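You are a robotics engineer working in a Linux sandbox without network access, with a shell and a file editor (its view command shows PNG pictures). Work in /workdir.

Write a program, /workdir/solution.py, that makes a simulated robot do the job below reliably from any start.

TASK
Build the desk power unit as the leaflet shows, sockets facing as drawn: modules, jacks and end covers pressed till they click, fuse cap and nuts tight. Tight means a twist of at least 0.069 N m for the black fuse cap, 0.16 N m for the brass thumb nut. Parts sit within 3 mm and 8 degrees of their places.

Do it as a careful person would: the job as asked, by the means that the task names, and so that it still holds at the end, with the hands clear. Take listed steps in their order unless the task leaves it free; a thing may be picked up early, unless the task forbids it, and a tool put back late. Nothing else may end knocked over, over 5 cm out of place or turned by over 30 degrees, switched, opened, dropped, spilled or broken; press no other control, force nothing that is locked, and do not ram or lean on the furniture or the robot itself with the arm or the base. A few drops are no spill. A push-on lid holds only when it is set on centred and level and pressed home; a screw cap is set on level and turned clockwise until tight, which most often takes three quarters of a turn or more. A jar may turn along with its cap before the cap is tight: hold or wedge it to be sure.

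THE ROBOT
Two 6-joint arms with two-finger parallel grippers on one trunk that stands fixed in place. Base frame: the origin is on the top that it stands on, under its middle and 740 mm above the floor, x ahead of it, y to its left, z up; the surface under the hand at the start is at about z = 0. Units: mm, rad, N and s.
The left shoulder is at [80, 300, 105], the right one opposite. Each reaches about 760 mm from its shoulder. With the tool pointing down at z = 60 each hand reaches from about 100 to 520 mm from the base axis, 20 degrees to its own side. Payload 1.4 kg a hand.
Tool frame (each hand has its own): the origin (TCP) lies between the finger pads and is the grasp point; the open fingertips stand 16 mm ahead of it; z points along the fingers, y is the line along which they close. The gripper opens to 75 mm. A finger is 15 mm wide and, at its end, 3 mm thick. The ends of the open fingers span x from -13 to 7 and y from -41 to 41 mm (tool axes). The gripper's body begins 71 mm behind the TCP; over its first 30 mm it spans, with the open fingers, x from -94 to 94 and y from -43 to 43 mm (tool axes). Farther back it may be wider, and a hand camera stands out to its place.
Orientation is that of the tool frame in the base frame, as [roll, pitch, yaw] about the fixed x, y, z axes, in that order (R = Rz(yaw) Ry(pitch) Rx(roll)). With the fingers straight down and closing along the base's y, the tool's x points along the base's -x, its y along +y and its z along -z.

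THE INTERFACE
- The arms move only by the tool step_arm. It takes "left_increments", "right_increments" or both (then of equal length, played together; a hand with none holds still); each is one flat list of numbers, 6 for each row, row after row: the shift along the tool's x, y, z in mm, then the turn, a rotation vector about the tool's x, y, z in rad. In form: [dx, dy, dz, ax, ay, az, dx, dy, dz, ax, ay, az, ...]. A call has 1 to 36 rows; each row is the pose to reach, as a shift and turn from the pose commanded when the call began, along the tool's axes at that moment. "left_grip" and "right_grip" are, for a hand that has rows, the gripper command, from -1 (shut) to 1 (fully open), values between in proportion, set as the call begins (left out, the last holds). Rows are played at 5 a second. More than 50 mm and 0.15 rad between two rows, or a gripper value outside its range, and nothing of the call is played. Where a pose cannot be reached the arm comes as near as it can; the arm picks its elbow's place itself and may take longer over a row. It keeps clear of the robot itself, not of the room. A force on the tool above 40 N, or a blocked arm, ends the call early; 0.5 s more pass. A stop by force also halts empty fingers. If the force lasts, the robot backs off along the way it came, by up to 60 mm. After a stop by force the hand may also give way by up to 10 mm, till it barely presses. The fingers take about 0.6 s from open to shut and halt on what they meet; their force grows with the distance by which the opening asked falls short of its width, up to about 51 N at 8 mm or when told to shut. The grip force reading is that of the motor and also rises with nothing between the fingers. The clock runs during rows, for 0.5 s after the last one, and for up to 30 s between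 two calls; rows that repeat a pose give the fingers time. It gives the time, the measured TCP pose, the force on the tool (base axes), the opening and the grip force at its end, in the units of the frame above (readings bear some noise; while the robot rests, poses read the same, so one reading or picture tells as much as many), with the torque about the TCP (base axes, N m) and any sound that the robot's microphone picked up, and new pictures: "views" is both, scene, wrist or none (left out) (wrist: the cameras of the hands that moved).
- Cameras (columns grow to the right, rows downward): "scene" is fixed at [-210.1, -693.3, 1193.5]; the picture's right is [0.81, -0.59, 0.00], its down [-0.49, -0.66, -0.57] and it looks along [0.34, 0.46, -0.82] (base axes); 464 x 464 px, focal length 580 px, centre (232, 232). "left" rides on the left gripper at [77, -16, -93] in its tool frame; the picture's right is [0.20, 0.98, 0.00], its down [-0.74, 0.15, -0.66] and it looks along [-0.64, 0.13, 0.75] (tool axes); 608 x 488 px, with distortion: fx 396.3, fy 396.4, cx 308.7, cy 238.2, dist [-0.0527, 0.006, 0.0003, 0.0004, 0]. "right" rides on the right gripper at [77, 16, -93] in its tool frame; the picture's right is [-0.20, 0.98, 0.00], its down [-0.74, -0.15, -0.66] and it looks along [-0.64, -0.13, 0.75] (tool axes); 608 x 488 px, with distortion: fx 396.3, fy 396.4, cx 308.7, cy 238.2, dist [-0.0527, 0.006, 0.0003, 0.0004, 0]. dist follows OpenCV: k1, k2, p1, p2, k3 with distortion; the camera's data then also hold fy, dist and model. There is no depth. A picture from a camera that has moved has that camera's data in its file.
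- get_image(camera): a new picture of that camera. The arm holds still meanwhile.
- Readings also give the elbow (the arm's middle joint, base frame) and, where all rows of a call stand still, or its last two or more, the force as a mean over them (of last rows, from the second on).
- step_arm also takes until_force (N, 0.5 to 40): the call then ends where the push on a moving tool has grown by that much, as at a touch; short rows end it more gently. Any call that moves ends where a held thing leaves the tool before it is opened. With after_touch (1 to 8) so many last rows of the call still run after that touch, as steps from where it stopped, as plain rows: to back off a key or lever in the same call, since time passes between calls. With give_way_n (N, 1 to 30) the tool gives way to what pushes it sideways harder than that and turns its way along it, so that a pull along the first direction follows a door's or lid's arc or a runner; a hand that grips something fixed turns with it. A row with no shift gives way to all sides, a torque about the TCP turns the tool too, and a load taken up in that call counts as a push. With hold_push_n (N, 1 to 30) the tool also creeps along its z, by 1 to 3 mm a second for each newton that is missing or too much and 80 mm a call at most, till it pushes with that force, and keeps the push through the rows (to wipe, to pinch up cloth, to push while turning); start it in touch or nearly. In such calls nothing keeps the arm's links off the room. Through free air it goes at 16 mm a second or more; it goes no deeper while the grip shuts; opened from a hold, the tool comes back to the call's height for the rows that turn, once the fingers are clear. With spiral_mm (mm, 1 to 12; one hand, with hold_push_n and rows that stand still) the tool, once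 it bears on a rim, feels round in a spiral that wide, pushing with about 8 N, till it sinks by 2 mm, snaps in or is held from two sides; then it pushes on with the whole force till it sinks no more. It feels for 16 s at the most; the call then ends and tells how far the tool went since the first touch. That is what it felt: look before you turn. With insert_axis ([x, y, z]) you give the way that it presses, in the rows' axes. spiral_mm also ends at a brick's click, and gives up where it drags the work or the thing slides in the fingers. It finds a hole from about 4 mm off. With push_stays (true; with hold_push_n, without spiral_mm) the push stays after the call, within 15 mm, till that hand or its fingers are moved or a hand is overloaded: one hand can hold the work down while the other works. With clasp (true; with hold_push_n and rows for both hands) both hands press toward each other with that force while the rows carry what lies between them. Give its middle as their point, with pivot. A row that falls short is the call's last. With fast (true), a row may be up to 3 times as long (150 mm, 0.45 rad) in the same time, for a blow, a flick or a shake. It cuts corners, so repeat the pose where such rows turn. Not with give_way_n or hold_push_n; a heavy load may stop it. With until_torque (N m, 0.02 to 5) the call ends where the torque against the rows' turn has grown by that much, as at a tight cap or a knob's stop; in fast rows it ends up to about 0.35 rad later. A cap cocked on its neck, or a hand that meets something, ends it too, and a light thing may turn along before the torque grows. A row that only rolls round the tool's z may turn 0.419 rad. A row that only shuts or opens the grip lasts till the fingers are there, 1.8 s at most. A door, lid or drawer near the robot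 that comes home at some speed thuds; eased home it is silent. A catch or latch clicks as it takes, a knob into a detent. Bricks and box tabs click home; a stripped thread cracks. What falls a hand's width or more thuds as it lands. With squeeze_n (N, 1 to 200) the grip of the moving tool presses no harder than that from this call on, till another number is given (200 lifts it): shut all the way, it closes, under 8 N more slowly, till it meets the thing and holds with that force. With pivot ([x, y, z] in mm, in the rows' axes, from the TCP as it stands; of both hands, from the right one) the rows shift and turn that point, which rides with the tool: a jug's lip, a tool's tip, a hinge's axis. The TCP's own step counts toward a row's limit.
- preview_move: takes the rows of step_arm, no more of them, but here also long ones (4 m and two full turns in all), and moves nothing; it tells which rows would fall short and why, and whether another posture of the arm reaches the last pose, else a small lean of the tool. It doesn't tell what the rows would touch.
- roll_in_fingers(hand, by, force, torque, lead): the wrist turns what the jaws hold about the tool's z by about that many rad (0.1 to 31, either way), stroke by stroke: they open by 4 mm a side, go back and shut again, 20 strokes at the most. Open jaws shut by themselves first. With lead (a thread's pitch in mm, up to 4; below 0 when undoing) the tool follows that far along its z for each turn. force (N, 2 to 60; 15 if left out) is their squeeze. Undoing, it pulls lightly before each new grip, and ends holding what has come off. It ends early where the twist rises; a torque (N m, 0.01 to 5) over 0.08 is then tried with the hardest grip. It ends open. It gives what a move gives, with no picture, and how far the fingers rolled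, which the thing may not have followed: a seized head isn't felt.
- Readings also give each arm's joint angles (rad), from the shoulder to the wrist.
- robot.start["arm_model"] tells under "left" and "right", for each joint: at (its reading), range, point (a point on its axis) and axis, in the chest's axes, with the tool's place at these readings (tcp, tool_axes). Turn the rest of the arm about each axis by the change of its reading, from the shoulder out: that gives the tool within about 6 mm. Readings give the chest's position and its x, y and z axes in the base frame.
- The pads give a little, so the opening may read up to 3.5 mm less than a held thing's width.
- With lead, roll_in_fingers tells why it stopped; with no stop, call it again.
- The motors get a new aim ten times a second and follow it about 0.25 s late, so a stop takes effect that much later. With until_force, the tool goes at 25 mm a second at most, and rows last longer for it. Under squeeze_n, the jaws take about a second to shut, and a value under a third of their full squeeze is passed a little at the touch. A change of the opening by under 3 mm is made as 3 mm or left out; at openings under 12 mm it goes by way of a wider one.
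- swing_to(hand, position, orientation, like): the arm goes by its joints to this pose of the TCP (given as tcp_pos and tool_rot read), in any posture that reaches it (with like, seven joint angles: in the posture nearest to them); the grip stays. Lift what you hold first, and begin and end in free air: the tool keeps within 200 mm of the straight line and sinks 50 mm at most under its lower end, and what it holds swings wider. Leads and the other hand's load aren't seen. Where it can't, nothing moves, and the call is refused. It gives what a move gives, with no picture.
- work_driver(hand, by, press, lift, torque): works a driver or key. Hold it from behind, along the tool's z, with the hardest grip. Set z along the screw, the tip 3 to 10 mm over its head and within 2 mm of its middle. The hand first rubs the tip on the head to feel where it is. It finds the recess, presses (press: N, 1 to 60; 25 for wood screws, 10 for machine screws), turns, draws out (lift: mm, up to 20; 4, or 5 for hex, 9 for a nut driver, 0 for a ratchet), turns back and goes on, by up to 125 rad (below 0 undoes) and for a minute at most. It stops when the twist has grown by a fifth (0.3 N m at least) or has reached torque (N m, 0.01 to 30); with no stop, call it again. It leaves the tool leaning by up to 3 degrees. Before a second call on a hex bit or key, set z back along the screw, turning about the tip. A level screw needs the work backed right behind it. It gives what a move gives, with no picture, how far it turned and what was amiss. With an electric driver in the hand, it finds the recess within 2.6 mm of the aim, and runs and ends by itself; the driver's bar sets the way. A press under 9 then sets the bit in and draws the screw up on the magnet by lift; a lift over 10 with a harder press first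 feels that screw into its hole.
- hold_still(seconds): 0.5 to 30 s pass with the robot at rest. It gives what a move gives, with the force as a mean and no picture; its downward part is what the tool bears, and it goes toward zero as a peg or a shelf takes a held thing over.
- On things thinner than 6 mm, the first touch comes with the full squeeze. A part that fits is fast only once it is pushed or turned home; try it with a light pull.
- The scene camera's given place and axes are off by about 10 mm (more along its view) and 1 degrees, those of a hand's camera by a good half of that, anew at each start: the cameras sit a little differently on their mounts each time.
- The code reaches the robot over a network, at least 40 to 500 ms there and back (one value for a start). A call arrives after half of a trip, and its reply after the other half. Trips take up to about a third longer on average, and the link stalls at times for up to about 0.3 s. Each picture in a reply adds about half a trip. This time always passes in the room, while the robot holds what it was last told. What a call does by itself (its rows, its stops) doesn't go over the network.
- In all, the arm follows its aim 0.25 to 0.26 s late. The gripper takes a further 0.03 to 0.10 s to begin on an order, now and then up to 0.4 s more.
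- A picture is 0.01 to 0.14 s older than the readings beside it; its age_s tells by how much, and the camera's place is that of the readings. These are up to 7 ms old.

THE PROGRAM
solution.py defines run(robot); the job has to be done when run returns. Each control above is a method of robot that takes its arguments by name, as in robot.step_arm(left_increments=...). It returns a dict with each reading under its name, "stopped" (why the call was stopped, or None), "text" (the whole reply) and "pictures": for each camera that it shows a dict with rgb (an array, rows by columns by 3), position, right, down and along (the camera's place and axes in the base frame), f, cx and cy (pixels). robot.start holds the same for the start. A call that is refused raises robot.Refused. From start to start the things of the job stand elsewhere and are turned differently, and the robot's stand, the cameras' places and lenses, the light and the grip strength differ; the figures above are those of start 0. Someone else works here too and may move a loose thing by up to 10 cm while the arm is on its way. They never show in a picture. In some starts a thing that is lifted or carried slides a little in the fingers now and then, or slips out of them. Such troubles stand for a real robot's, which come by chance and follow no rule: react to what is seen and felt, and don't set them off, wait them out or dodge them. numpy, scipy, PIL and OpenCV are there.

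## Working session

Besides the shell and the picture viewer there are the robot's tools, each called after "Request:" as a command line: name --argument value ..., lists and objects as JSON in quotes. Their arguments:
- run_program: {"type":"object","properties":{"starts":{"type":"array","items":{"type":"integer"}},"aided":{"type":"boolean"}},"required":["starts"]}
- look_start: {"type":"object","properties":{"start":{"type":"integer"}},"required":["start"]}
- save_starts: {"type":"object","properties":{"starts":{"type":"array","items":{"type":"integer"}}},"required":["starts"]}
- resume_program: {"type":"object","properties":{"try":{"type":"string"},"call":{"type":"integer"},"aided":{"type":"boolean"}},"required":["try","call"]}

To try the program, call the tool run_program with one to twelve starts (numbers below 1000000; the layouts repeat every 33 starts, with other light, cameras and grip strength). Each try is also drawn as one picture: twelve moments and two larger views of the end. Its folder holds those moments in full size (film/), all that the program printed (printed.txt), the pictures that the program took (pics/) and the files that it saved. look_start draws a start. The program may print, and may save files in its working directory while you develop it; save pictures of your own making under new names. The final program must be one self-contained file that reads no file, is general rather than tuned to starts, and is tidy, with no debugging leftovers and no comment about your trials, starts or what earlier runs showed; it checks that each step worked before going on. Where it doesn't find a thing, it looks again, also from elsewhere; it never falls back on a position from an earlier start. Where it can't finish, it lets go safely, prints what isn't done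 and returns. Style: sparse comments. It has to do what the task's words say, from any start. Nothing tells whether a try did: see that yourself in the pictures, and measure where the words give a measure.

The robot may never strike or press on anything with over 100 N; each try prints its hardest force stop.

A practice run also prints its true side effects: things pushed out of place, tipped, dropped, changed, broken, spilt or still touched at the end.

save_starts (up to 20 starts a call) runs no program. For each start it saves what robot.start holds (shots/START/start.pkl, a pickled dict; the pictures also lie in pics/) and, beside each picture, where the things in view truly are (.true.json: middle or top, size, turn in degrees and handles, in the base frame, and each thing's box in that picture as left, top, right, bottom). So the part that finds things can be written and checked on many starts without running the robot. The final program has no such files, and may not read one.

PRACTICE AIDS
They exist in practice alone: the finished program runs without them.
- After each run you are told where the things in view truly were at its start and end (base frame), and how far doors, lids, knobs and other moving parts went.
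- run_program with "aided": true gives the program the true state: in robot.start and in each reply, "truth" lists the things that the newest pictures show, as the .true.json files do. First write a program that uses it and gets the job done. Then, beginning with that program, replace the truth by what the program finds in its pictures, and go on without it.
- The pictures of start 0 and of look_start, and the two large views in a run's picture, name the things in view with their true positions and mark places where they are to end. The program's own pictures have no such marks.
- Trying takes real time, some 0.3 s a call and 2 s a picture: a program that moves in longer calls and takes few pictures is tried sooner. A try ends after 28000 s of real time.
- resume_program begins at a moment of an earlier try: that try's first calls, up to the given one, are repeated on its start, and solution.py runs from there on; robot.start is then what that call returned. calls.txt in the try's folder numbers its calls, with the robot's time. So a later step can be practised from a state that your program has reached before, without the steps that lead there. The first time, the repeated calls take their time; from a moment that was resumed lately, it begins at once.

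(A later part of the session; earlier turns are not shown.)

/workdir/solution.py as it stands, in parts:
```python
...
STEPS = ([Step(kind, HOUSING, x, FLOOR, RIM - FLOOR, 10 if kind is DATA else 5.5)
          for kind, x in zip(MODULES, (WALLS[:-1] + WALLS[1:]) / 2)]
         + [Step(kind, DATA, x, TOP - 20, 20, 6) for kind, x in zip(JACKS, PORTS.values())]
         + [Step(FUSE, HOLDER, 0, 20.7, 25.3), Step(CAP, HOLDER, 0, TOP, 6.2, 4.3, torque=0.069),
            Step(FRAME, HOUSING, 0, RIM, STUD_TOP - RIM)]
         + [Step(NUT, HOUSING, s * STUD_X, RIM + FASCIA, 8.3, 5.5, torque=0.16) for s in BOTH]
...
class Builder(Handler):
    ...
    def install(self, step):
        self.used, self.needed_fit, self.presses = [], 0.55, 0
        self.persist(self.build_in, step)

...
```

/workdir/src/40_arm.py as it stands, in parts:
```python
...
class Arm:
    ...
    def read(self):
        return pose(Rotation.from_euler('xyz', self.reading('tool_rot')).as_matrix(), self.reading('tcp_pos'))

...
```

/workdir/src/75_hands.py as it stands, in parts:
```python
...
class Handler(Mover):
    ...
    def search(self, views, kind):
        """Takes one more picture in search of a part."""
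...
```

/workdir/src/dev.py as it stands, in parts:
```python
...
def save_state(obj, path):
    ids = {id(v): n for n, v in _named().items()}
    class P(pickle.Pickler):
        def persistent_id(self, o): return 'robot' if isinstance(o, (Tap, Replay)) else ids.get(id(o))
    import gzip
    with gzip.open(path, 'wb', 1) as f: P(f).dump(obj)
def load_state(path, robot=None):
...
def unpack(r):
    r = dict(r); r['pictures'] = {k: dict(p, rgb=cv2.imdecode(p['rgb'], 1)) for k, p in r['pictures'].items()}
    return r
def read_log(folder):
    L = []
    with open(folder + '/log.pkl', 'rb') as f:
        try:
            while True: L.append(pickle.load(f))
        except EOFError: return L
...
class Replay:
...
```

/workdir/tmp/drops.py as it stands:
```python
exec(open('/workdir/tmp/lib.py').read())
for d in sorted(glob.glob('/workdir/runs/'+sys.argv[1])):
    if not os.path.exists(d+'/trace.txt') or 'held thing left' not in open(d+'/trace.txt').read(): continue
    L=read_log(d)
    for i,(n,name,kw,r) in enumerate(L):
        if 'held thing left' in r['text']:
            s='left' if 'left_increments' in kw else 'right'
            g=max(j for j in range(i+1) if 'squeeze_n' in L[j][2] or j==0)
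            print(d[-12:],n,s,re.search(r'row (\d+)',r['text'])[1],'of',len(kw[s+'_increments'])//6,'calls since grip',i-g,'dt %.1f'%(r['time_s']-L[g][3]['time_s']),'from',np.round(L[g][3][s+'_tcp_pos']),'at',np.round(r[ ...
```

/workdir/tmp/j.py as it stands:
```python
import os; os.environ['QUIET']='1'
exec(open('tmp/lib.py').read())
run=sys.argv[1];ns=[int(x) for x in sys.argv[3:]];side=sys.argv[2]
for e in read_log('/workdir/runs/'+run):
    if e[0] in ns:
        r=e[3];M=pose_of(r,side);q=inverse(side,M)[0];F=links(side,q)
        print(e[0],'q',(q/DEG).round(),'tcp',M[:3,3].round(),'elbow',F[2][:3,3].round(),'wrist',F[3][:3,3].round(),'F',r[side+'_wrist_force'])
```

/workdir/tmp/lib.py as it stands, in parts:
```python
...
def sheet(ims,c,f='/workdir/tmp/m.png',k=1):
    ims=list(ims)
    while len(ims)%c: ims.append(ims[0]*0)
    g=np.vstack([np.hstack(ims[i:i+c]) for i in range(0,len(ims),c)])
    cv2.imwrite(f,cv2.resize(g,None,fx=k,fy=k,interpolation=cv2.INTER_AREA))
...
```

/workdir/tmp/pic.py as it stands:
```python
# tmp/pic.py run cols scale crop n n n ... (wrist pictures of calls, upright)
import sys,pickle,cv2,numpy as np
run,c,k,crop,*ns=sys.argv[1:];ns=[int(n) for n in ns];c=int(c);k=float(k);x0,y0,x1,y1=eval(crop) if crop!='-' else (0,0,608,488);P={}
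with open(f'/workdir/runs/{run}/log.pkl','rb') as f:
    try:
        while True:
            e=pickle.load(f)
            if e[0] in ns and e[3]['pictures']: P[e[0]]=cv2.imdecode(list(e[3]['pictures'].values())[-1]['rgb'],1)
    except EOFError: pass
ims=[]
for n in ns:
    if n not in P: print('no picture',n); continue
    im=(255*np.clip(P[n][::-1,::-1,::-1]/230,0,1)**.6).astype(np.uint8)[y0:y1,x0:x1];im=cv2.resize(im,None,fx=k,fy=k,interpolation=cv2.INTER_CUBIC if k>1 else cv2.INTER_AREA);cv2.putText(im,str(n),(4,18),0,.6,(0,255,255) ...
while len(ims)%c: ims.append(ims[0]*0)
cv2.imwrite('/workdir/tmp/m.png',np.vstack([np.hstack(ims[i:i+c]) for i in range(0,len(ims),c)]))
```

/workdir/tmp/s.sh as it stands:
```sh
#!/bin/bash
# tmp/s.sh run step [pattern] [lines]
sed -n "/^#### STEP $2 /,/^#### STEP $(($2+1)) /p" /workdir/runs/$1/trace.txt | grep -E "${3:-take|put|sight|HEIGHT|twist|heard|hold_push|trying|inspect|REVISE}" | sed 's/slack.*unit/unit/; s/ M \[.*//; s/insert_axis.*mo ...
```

```bash
cd /workdir && grep -H " take " runs/02[569]*/trace.txt runs/030*/trace.txt | awk '{for(i=1;i<=NF;i++) if($i=="cost" && $(i+1)>5.5) print}' | sed 's/runs.//; s/.trace.txt//; s/ via.*//' | grep -v 279 | cut -c1-130; for r in 030_start277 030_start283; do tmp/s.sh $r 12 'take|put|reach|trying' 20 170; done; sed -i "s/'gap',L\[g\]\[3\]\[s+'_finger_gap'\]/'gap',r[s+'_finger_gap']/" tmp/drops.py; python3 tmp/drops.py '030*' | sed 's/.*gap/gap/' | tr '\n' ' '
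```

```text
025_start108: take white socket at [489. 366.  20.] up -1.0 left tilt 10 w 44 cost 6.3
025_start108: take green jack at [128. 534.  16.] up -1.0 left tilt 0 w 17 cost 6.2
025_start127: take purple jack at [ 612. -357.    7.] up 0.0 right tilt 30 w 17 cost 7.2
025_start132: take number module at [ 624. -284.   11.] up 0.1 right tilt -49 w 45 cost 13.0
026_start202: take switch module at [168. 316.  11.] up 0.1 left tilt 24 w 45 cost 9.6
026_start202: take switch module at [168. 317.  11.] up 0.1 left tilt 22 w 45 cost 10.3
029_start238: take end cover at [359. 330.   9.] up -0.0 left tilt 37 w 39 cost 5.6
029_start241: take end cover at [451. 520.   9.] up -0.0 left tilt -43 w 58 cost 7.1
029_start245: take blue jack at [ 647. -448.    7.] up 0.0 right tilt 35 w 17 cost 6.4
030_start285: take blue jack at [ 636. -216.    7.] up 0.0 right tilt -45 w 31 cost 6.4
030_start285: take blue jack at [ 633. -217.    7.] up 0.0 right tilt -45 w 31 cost 6.9
 take purple jack at [ 352. -510. 7.] up 0.0 right tilt -45 w 17 cost 1.8 via [[400.0, -240.0]]
 put [ 400. -240. 0.] up 1.0 tipped 8 tilt 34
 take purple jack at [ 399. -241. 16.] up 1.0 right tilt 0 w 17 cost 0.2 via []
 [429] right hand out of reach, approached as far as the arm can: row 3 (row 3: joint 6 at its end (1 is at the shoulder); short by 2.0 mm and 0.052 rad)
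trying again: the right hand fell short
 put [ 400. -300. 0.] up 1.0 tipped 0 tilt -43
 take purple jack at [ 400. -300. 16.] up 1.0 right tilt 7 w 17 cost 1.1 via []
 take purple jack at [ 388. -307. 7.] up 0.0 right tilt -45 w 17 cost 2.8 via [[400.0, -220.0]]
 put [ 400. -220. 0.] up 1.0 tipped 8 tilt 37
 take purple jack at [ 400. -219. 16.] up 1.0 right tilt 0 w 17 cost 0.1 via []
 [459] right hand out of reach, approached as far as the arm can: row 4 (row 4: joint 6 at its end (1 is at the shoulder); short by 4.0 mm and 0.157 rad)
trying again: the right hand fell short
 take purple jack at [ 473. -177. 7.] up 0.0 right tilt -15 w 17 cost 3.3 via [[232.0, -493.0], [240.0, -480.0]]
 put [ 232. -493. 7.] up 0.0 tipped 0 tilt -15
 take purple jack at [ 241. -480. 7.] up 0.0 right tilt -45 w 17 cost 1.9 via [[240.0, -480.0]]
 put [ 240. -480. 0.] up 1.0 tipped 8 tilt 37
 take purple jack at [ 240. -480. 16.] up 1.0 right tilt 0 w 17 cost 0.1 via []
 [391] right hand out of reach, approached as far as the arm can: row 5 (row 5: joint 6 at its end (1 is at the shoulder); short by 3.0 mm and 0.14 rad)
trying again: the right hand fell short
 put [ 240. -480. 0.] up 1.0 tipped 0 tilt -16
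 take purple jack at [ 240. -480. 16.] up 1.0 right tilt 7 w 17 cost 1.1 via []
gap 0.0  gap 14.1  gap 0.0  gap 13.3  gap 0.0 thud 
```

```bash
cd /workdir && grep -E "^ +\[?(38[6-9]|39[0-2])\]? " runs/030_start283/trace.txt | grep -v look | cut -c1-150; python3 tmp/j.py 030_start283 right 386 387 388 389 390 391 | cut -c1-80;  grep -E "^ +\[?(42[5-9]|45[6-9])\]? " runs/030_start277/trace.txt | grep -v look | cut -c1-150; python3 tmp/pic.py 030_start283 4 1.5 190,170,400,380 386 387 390 393
```

```text
  386 glide [ 283.4 -244.    77.1] miss [0.3 0.5 0.5] [0.1 0.1 0. ] F [-0.9, -1.2, 1.1]
  386 load gap -0.8 sup 0.80 moved [ 0.03 -0.   -0.01 -0.    0.15  0.  ]
  386 sight [-0.3  0.3 23.4] tilt [ 0.3 -0.1]
  387 glide [ 283.3 -244.5   75.3] miss [ 0.2 -0.1  0.3] [ 0.3  0.  -0.1] F [-0.3, -0.8, 2.0]
  388 glide [ 283.1 -244.8   68.9] miss [ 0.  -0.5 -0.2] [ 0.2  0.  -0.1] F [0.2, 0.0, 2.0]
  389 glide [ 283.  -244.8   66.3] miss [-0.1 -0.5  0.7] [ 0.1  0.2 -0.2] F [0.1, -0.5, 0.8]
  390 wait () {'views': 'wrist'} moved [-0.1  0.  -0. ] gap 15.9 28.7 F [0.5, -0.2, 1.0]
  390 load gap -0.8 sup 0.71 moved [-5.38  0.73  2.29  0.02 74.37 -0.08]
  390 sight [-9.4  0.4 21.5] tilt [55.2 -0.1]
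   [391] right hand out of reach, approached as far as the arm can: row 5 (row 5: joint 6 at its end (1 is at the shoulder); short by 3.0 mm and 0.14 
386 q [  4. -11. 125.  64.  -1. -95.] tcp [ 286. -245.   77.] elbow [  30. -302.
387 q [  4. -11. 126.  63.  -1. -94.] tcp [ 286. -246.   75.] elbow [  31. -302.
388 q [  4. -11. 127.  62.  -1. -94.] tcp [ 286. -246.   68.] elbow [  32. -302.
389 q [  4. -10. 127.  61.  -1. -95.] tcp [ 286. -246.   66.] elbow [  33. -302.
390 q [  4. -10. 127.  61.  -1. -95.] tcp [ 285. -246.   66.] elbow [  33. -302.
391 q [  24.   -2.  120.   73.  -26. -118.] tcp [ 284. -238.   66.] elbow [  69.
  425 glide [ 284.5 -194.9   75. ] miss [0.9 0.2 0. ] [-0.   0.1 -0.2] F [-0.7, -0.3, -1.2]
  426 glide [ 283.5 -195.2   69.5] miss [-0.  -0.   0.5] [ 0.2 -0.3 -0.2] F [2.4, 0.4, 1.2]
  427 glide [ 283.6 -195.1   66. ] miss [0.  0.1 0.6] [ 0.2 -0.2 -0.2] F [0.9, 0.5, 0.7]
  428 wait () {'views': 'wrist'} moved [ 0.  -0.  -0.1] gap 16.0 26.7 F [1.6, 0.8, 1.0]
  428 load gap -0.7 sup 0.74 moved [-2.68  0.44  1.9  -0.15 43.04  0.07]
  428 sight [-7.3  0.6 14.6] tilt [39.2 -0.5]
   [429] right hand out of reach, approached as far as the arm can: row 3 (row 3: joint 6 at its end (1 is at the shoulder); short by 2.0 mm and 0.052
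  456 glide [ 283.1 -194.3   69.9] miss [-0.2 -0.8  0.6] [-0.2 -0.3 -0.2] F [1.6, 0.3, 1.3]
  457 glide [ 282.8 -193.3   66.1] miss [-0.5  0.2  0.3] [-0.1 -0.3 -0.1] F [-0.6, -0.1, 1.0]
  458 wait () {'views': 'wrist'} moved [0. 0. 0.] gap 16.0 26.9 F [0.8, -0.4, 0.6]
  458 load gap -0.7 sup 0.79 moved [-1.75  0.39  1.88 -0.06 48.26 -0.01]
  458 sight [-9.5 -0.2 15.4] tilt [42.6 -0.2]
   [459] right hand out of reach, approached as far as the arm can: row 4 (row 4: joint 6 at its end (1 is at the shoulder); short by 4.0 mm and 0.157
no picture 387
no picture 393
```

```bash
cd /workdir && cat > tmp/a6.py <<'E'
exec(open('/workdir/tmp/lib.py').read())
ims=[];ov=[]
for run,ns in (('030_start283',(386,390)),('030_start277',(428,458))):
    L={e[0]:e for e in read_log('/workdir/runs/'+run)}
    for n in ns:
        im=unpack(L[n][3])['pictures']['right']['rgb'][::-1,::-1,::-1]
        ims.append(im[170:400,200:410]); ov.append(cv2.imread(f'/workdir/runs/{run}/v{n}.jpg')[170:400,200:410])
sheet(ims+ov,4,k=1.5)
E
python3 tmp/a6.py
```

```text
(no output)
```

View /workdir/tmp/m.png

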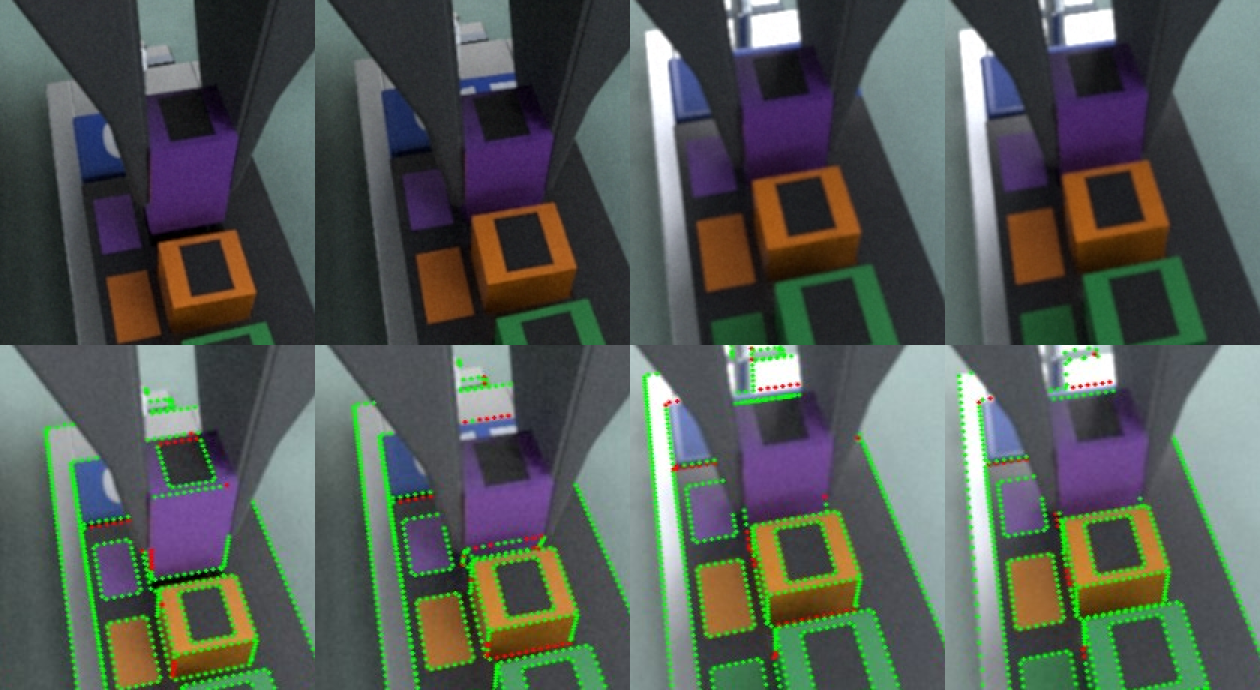

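```bash
cd /workdir && ls -t tmp/*.py | head -30 | tr '\n' ' '; grep -H -E "load.*moved" runs/02[5-9]*/trace.txt runs/030*/trace.txt | python3 -c "
import sys,re
for l in sys.stdin:
    v=[float(x) for x in re.search(r'moved \[(.*?)\]',l)[1].split()]
    if 5<abs(v[4])<170 or max(abs(v[0]),abs(v[2]))>3: print(re.sub(' +',' ',l[5:].replace('/trace.txt:','')).strip())
" | awk '{c[$1]++; if(c[$1]<=5) print}' | cut -c1-110 | head -50; grep -A7 "def _load" src/dev.py
```

```text
tmp/a6.py tmp/drops.py tmp/taps.py tmp/cap.py tmp/a4.py tmp/a1.py tmp/a5.py tmp/a3.py tmp/a2.py tmp/pv.py tmp/z1.py tmp/st2.py tmp/ak.py tmp/st1.py tmp/w2.py tmp/w1.py tmp/j.py tmp/oc.py tmp/bl2.py tmp/bl.py tmp/e1.py tmp/f2.py tmp/pic.py tmp/f1.py tmp/ba.py tmp/e4.py tmp/mc.py tmp/q2.py tmp/e3.py tmp/stud.py 025_start104 517 load gap -0.8 sup 0.70 moved [ 0.35 -0.11 -3.22 0.32 -4.9 0.01]
025_start104 519 load gap -0.7 sup 0.55 moved [-1.35 -0.34 -3.92 0.1 2.95 0.05]
025_start104 531 load gap -0.7 sup 0.70 moved [-0.63 1.36 -0.36 0.07 22.03 0.05]
025_start104 535 load gap -0.7 sup 0.67 moved [ 2.18 -0.4 -4.18 -0.18 -4.68 0.01]
025_start104 542 load gap -0.8 sup 0.48 moved [ 3.45 -0.88 -7.74 0.06 -7.25 0.16]
025_start108 57 load gap -0.2 sup 0.60 moved [-3.06 -0.52 -0.38 2.66 -7.68 0.39]
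025_start108 63 load gap -0.2 sup 0.70 moved [-3.71 0.46 0.33 0.79 -8.07 -1.9 ]
025_start116 170 load gap -0.5 sup 0.87 moved [ 1.16 0.01 4.58 -0.25 -2.44 0.01]
025_start116 705 load gap -0.3 sup 0.92 moved [-0.59 0.14 3.07 -0.02 -3.54 -0.11]
025_start127 375 load gap -0.7 sup 0.80 moved [ 1.68 0.62 -3.12 0.48 -1.45 -0.06]
025_start132 203 load gap -5.3 sup 0.63 moved [ 2.58 -1.56 -6.43 -0.55 4.01 -0.63]
025_start132 656 load gap 0.0 sup 0.91 moved [ 2.36 0.47 -4.8 -142.95 -0.22 -108.43]
026_start207 37 load gap -0.5 sup 0.78 moved [-0.71 -0.12 3.79 0.2 -4.5 0.34]
026_start207 133 load gap -0.2 sup 0.81 moved [-1.13 0.13 3.15 -0.13 -4.87 -0.18]
026_start210 260 load gap -0.8 sup 0.82 moved [-0.41 -0.8 1.66 -0.26 5.89 -0.07]
028_start216 243 load gap -0.4 sup 0.46 moved [-0.81 0.16 6.09 0.63 1.48 -0.59]
028_start216 247 load gap -0.4 sup 0.50 moved [-0.55 -0. -3.53 0.27 -2.42 -0.51]
028_start216 253 load gap -0.4 sup 0.45 moved [ -9.46 0.62 -6.05 0.03 -10.01 -0.26]
029_start247 347 load gap -0.9 sup 0.70 moved [ -3.3 1.09 6.59 -0.31 -43.56 0.13]
030_start267 368 load gap -0.7 sup 0.77 moved [-2.95 -0.81 1.88 -0.59 59.02 0.34]
030_start267 369 load gap -0.7 sup 0.74 moved [ 3.58 0.46 -4.28 0.16 -62.25 0.06]
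030_start275 68 load gap -0.4 sup 0.77 moved [ 0.5 -0.53 3.45 1.72 -1.17 0.76]
030_start275 185 load gap -0.4 sup 0.71 moved [-0.3 0.65 9.53 0.17 8.1 0.3 ]
030_start277 188 load gap -0.5 sup 0.80 moved [ 5.68 0.43 3.85 0.31 19.27 -0.34]
030_start277 243 load gap -0.5 sup 0.81 moved [-3.16 -0.46 6.05 -0.31 -8.51 0.11]
030_start277 263 load gap -0.5 sup 0.74 moved [-0.38 0.05 0.69 -0.02 6.06 -0.17]
030_start277 428 load gap -0.7 sup 0.74 moved [-2.68 0.44 1.9 -0.15 43.04 0.07]
030_start277 432 load gap -0.7 sup 0.72 moved [-4.5 -0.53 4.02 0.47 0.08 -0.21]
030_start283 390 load gap -0.8 sup 0.71 moved [-5.38 0.73 2.29 0.02 74.37 -0.08]
030_start283 394 load gap -0.8 sup 0.62 moved [ 7.39 -0.39 -3.99 -0.06 -58.51 0.1 ]
def _load(self, arm, view):
    h = arm.hold; yield
    c = shift(*arm.held.shape.centre); d = tw(arm.hold @ inv(h)); d[:3] = (arm.hold @ c - h @ c)[:3, 3]
    print(f'  {_n(arm)} load gap {arm.gap - self.width:.1f} sup {arm.held.score:.2f} moved', d)
    if sys._getframe(2).f_code.co_name != 'look': snap(view, self.world.bodies + [arm.held], 'load')
def _glide(self, arm, *tools, **k):
    yield
    r = self.rig.reply
```

```bash
cd /workdir && cat src/x7.py src/x8.py; sed -n '/^def summary/,$p' src/dev.py | cut -c1-200; mkdir -p tmp/sl; cat > tmp/dump.py <<'E'
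import os,sys
os.environ['OMP_NUM_THREADS']=os.environ['OPENBLAS_NUM_THREADS']='1'
run=sys.argv[1]; method=sys.argv[2]; ns=[int(x) for x in sys.argv[3:]]
RUN=run
exec(open(f'/workdir/runs/{RUN}/solution.py').read())
cks=sorted(int(f.split('_')[-1][:-4]) for f in glob.glob(f'/workdir/runs/{RUN}/ck_*'))
f0=getattr(Builder,method)
def g(self,*a,**k):
    if self.rig.robot.n in ns: save_state(self,f'/workdir/tmp/sl/{RUN}_{self.rig.robot.n}.pkl'); print('SAVED',self.rig.robot.n)
    return f0(self,*a,**k)
setattr(Builder,method,g)
for ck in sorted({max(c for c in cks if c<n) for n in ns}):
    R=Replay('/workdir/runs/'+RUN,ck,max(ns)); b=load_state(f'/workdir/runs/{RUN}/ck_{ck}.pkl',R)
    try: b.install(STEPS[len(b.world.built)-1])
    except R.End: pass
E
(for a in "029_start247 see_load 347" "030_start267 see_load 368" "030_start275 see_load 68 185" "030_start283 see_load 390"; do python3 tmp/dump.py $a | grep SAVED; done) & python3 tmp/dump.py 030_start277 see_load 188 243 263 428 458 | grep SAVED;  python3 tmp/dump.py 030_start279 take 228 | grep SAVED; wait
```

```text
def run(robot):
    with Log():
        b = Builder(Tap(robot))
        print('views', len(b.survey())); summary(b); checkpoint(b, 'survey')
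        go(b)


def run(robot):
    with Log():
        go(resume(robot), int(open('/workdir/tmp/last.txt').read()))
def summary(b):
    w = b.world
    print('short', [(k.name, w.short_of(k)) for k in LOOSE + [FRAME, HOUSING] if w.short_of(k)])
def go(b, last=20):
    """the job from where the state stands"""
    try:
        for i in range(max(len(b.world.built) - 1, 0), last):
            print(f'#### STEP {i} {STEPS[i].kind.name}')
            b.install(STEPS[i]); checkpoint(b, f'step {i}')
            if os.path.exists('/workdir/tmp/stop'): break
    except Failed as e:
        print('GIVING UP', e)
    finally:
        b.withdraw()
        print('END built', len(b.world.built) - 1, f't={b.rig.reply["time_s"]}')
if not os.environ.get('QUIET'):
    for _c, _nn, _f in ((Handler, 'look', _look), (Handler, 'see_load', _load), (Handler, 'glide', _glide), (Mover, 'wait', _wait), (Handler, 'inspect', _inspect),
                    (Route, 'first_grasp', _first), (Builder, 'sight', _sight), (Builder, 'twist', _twist), (World, 'revise', _revise), (Mover, 'travel', _travel), (Handler, 'put', _put), (Builder, 'h
    del _c
class Log:
    def __enter__(s): s.out = sys.stdout; sys.stdout = open('trace.txt', 'w', buffering=1)
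    def __exit__(s, *e):
        if e[0]: traceback.print_exc(file=sys.stdout); print(repr(e[1]), file=s.out)
        sys.stdout = s.out; return True
SAVED 347
SAVED 368
SAVED 68
SAVED 185
SAVED 390
SAVED 188
SAVED 243
SAVED 263
SAVED 428
SAVED 458
SAVED 228
```

```bash
cd /workdir && wc -l src/*.py && cat mk && cat src/75_hands.py
```

```text
   159 src/10_geom.py
    82 src/20_shapes.py
    93 src/25_parts.py
   249 src/30_vision.py
   123 src/35_colour.py
   200 src/40_arm.py
    61 src/50_calib.py
   185 src/55_find.py
   163 src/60_world.py
   171 src/65_moves.py
   191 src/70_route.py
   245 src/75_hands.py
   268 src/80_job.py
    12 src/90_run.py
   181 src/dev.py
    45 src/x1.py
    14 src/x2.py
    10 src/x3.py
    15 src/x4.py
    74 src/x5.py
    68 src/x6.py
     7 src/x7.py
     5 src/x8.py
    28 src/x9.py
    84 src/xbase.py
    28 src/xbase2.py
  2761 total
#!/bin/bash
cd /workdir; if [ -z "$1" ]; then cat src/[0-9]*.py > solution.py; else cat src/[0-9]*.py src/dev.py src/$1.py > solution.py; fi; python -m py_compile solution.py; rm -rf __pycache__
# ---------------------------------------------------------------- taking and putting down

def slides(moves):
    """Moves of a part between the fingers: across them, along them and about their pads."""
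    return [shift(x, 0, z) @ about((0, 0, 10), turn(y=swing)) for x, z, swing in np.reshape(moves, (-1, 3))]


# A held part has stayed, crept or slipped: where to begin its fit, its spread, the reaches and the score that will do.
SLIPS = [([np.eye(4)], (0.14, 0.4, 0.1, 0.004, 0.004, 0.004), (4, 3), 0.85),
         (slides(np.r_[np.eye(4, 3), -np.eye(3)] * (1.5, 1.5, 0.06)), (0.4, 0.4, 0.6, 0.008, 0.012, 0.008), (6, 3), 0.72),
         (slides(grid((-4, 4), (-6, 0, 6, 12), np.arange(-5, 6) * 0.2)), (3, 0.4, 3, 0.008, 0.1, 0.008), (14, 7, 3), 0)]


def squared(kind, hold):
    """The hold as the fingers force it to be: the part midway between them and flat against them."""
    line = hold[:3, :3] @ unit(hold[1, :3] * (1, 1, 0) if kind.round else hold[1, :3].round())
    hold = about((0, 0, 10), turn(*np.cross(line, (0, 1, 0)))) @ hold
    return shift(y=-apply(hold, kind.shape.centre)[1]) @ hold


class Handler(Mover):
    """Finds parts, takes them and puts them down till a hand holds them as they are needed."""

    def __init__(self, robot):
        super().__init__(robot)
        self.width, self.origin, self.used, self.block_tries = 0., None, [], 3

    def glide(self, arm, *tools, stride=14., **options):
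        """Goes straight through these true poses."""
        way = [arm.aim(between(a, b, share)) for a, b in itertools.pairwise((arm.tool, *tools)) for share in (0.5, 1)]
        rows = paced([arm.command] + way, stride)
        self.play(arm, rows + rows[-1:], **options)

    def settle(self, arm, tool, within):
        for _ in range(3):
            miss = apart(arm.tool, tool, arm.held.shape.radius if arm.held else 30)
            if within < miss < 7 and abs(arm.reading('wrist_force')[2]) < 12:
                arm.trim()
                self.glide(arm, tool)

    def rise(self, arm, height, **options):
        self.glide(arm, arm.raised(arm.tool, min(height, 12)), arm.raised(arm.tool, height), **options)

    def make_way(self, arm):
        for other in self.rig.arms:
            if other is not arm:
                self.park(other)

    def look(self, arm):
        view = self.picture(arm)
        if arm.held:
            self.see_load(arm, view)
        self.world.locate(view)
        return view

    def check_grip(self, arm, body):
        if not max(self.width - 6.5, 2) < arm.gap < self.width + 3.5:
            raise Failed(f'the {body.kind.name} is not in the fingers as it should be')

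    def see_load(self, arm, view):
        """Finds how the held part sits in the fingers, and hides it from the rest of the fitting."""
        body, tool, tries = arm.held, arm.tool, []
        self.check_grip(arm, body)
        for starts, spread, reaches, enough in SLIPS:
            for slide in starts:
                body.place(tool @ slide @ squared(body.kind, arm.hold))
                body.loosen(spread, tool[:3, :3])
                score = support(fit([(view, body)], self.world.bodies, reaches))
                doubt = bool(tries) * np.interp(apart(tool @ arm.hold, body.pose), (0, 4, 30), (0.07, 0.11, 0.15))
                tries.append((score - doubt, inv(tool) @ body.pose))
            if max(score for score, _ in tries) > enough:
                break
        body.score, hold = max(tries, key=lambda pair: pair[0])
        if body.score < 0.3:
            raise Failed(f'the {body.kind.name} has shifted in the fingers')
        body.place(tool @ hold)
        if body.kind in HOLLOW:
            orient(view, body, [])
        arm.hold = inv(tool) @ body.pose
        view.hand.append((body.shape, inv(view.pose) @ body.pose))
        view.labels[view.cover([(body.shape, body.pose)], 5)] = HIDDEN

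    def inspect(self, body, view):
        """Takes a close look at a lying part. Returns whether it is what and where it was believed to be."""
        def belief(score, guess):
            if guess is body:
                return score + (0.25 if body.kind in HOLLOW else 0.04)
            return score - surplus(guess, world.bodies)

        world, before, centre = self.world, body.pose, body.centre
        world.loose.remove(body)
        scene, guesses = near(world.bodies, centre, 150), [body]
        if body.kind in LOOSE:
            guesses += [Body(body.kind, about(centre, spin) @ before) for spin in spins(4)[1:]]
            guesses += [guess for blob in blobs(view, unexplained(view, scene))
                        if blob.alone > 0.7 and norm(blob.spot - centre) < 30 for guess in likely(blob, LOOSE)]
        score, best = max(compare(guesses, [view], scene, (12, 6, 3)), key=lambda pair: belief(*pair), default=(0, None))
        if best:
            best.merit, best.score = 1., score
            world.loose.append(best)
            if best.kind in HOLLOW:
                orient(view, best, scene)
        else:
            world.doubt(centre)
        return best is body and apart(before, body.pose) < 8

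    def search(self, views, kind):
        """Takes one more picture in search of a part."""
        world = self.world
        if len(views) > 22:
            raise Failed(f'the {kind.name} is nowhere to be seen')
        if len(views) % 10 == 0:
            world.seen = np.minimum(world.seen, 0)
        views.append(self.scout(world.interest(), self.rig.arms))
        world.locate(views[-1])
        world.note(views[-1])

    def find_group(self, group):
        """Searches for a long thing and what is joined to it, till it has been seen from end to end."""
        views, kind = [], group[0].kind
        while True:
            self.search(views, kind)
            rough = find_long(kind, views, self.world.bodies)
            if rough:
                ends = apply(rough.pose, np.outer(BOTH, (kind.shape.high[0] + 25, 0, 0)))
                unseen = [end for end in ends if not any(view.label_at(view.project(end)) for view in views)]
                for end in unseen:
                    self.world.doubt(end)
                if len(views) > (7 if unseen else 2) and fit_group(group, rough.pose, views, self.world.bodies) > 0.4:
                    return group

    def find(self, kind):
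        world, views = self.world, []
        if kind is FUSE and self.block_tries and not world.lying(FUSE):
            self.block_tries -= 1
            fuse = Body(FUSE, self.find(BLOCK).pose @ shift(z=5.2))
            world.loose.append(fuse)
        if kind is FRAME and not world.lying(FRAME):
            world.loose += self.find_group([Body(FRAME, np.eye(4))])
        while not world.lying(kind):
            self.search(views, kind)
            world.revise(views, LOOSE + [FUSE] * (kind is FUSE))
        return max(world.lying(kind), key=lambda body: (body.merit == 1, body.score))

    def take(self, arm, body, grasp, width):
        self.make_way(arm)
        self.width, self.origin = width, body.pose @ grasp
        self.used.append((arm, grasp))
        self.travel(arm, arm.raised(body.pose @ grasp, 42), width + 2 * SPARE, 'wrist')
        view = self.look(arm)
        unchanged = self.inspect(body, view)
        self.world.revise([view], LOOSE)
        tool = body.pose @ grasp
        if not unchanged or body not in self.world.loose or self.world.room(arm, arm.solve(tool[None])[0], width, [body]) < -2:
            return False
        self.glide(arm, arm.raised(tool, 22), tool, stride=10, until_force=20)
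        self.settle(arm, tool, 1.2)
        if apart(arm.tool, tool) > 3.5:
            raise Failed(f'the {arm.side} hand does not get down to the {body.kind.name}')
        self.wait(arm, 5, 0, squeeze_n=15 if body.kind is FUSE else 45 if body.kind in MODULES else 30)
        self.check_grip(arm, body)
        self.world.loose.remove(body)
        self.block_tries *= body.kind is not FUSE
        arm.held, arm.hold = body, squared(body.kind, inv(arm.tool) @ body.pose)
        self.rise(arm, 45, views='wrist')
        self.see_load(arm, self.picture(arm))
        return True

    def let_go(self, arm):
        body, arm.held = arm.held, None
        body.place(arm.tool @ arm.hold)
        self.play(arm, [arm.read] * 2, self.width + 2 * SPARE)
        return body

    def put(self, arm, tipped, place):
        """Sets the held part down, unless it has slid in the fingers or the place has been taken."""
        planned = tipped @ inv(arm.hold)
        self.travel(arm, arm.raised(planned, 40), views='wrist')
        self.world.revise([self.look(arm)], LOOSE)
        tool = tipped @ inv(arm.hold)
        if apart(planned, tool) > 6 or self.world.room(arm, arm.solve(tool[None])[0], self.width) < -1:
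            return
        self.glide(arm, arm.raised(tool, 12), shift(z=0.3) @ tool, stride=8)
        body = self.let_go(arm)
        body.place(shift(*(body.centre - apply(place, body.shape.centre))[:2]) @ place)
        self.world.loose.append(body)
        self.rise(arm, 45)

    def fetch(self, kind, goals, lean):
        """Returns the arm that holds the part ready for one of the goals, and the number of that goal."""
        for _ in range(12):
            arm = next((arm for arm in self.rig.arms if arm.held), None)
            route = Route(self.world, self.rig.arms, arm.held if arm else self.find(kind), goals, lean)
            if not arm:
                try:
                    arm, grasp, width = route.first_grasp(self.used)
                except Failed:
                    self.world.loose.remove(route.body)
                    self.world.doubt(route.body.centre)
                    raise
                if not self.take(arm, route.body, grasp, width):
                    continue
            goal, stop = route.next_place(arm, self.width)
            if not stop:
                return arm, goal
            self.put(arm, *stop)
        raise Failed(f'the {kind.name} could not be taken as it is needed')

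    def unload(self, arm):
        """Takes what the hand holds back to where it lay, and sets it down by feel."""
        self.travel(arm, arm.raised(self.origin, 35))
        self.rig.step({arm: paced([arm.command, arm.aim(self.origin)], 4)}, until_force=12)
        self.world.doubt(self.let_go(arm).centre)
        self.rise(arm, 45)

    def recover(self, keep):
        """Lifts the hands clear after a mishap. With `keep`, a part that is still seen in the fingers stays there."""
        for arm in self.rig.arms:
            if arm.held and arm.gap < 2:
                self.world.doubt(arm.tool[:3, 3])
                arm.held = None
            low = self.lowest(arm, arm.joints[None])[0]
            if low < CRUISE - 5:
                self.play(arm, [arm.read] * 2, None if arm.held else arm.gap + 8)
                self.rise(arm, CRUISE - low)
                arm.command = arm.read
            if arm.held and keep:
                with contextlib.suppress(Failed):
                    self.see_load(arm, self.picture(arm))
                    continue
            if arm.held:
                self.unload(arm)

    def persist(self, action, *arguments, tries=12):
        for attempt in range(tries):
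            try:
                if attempt:
                    self.recover(keep=attempt % 3 > 0)
                return action(*arguments)
            except Failed as trouble:
                if attempt == tries - 1:
                    raise
                print('trying again:', trouble)
```

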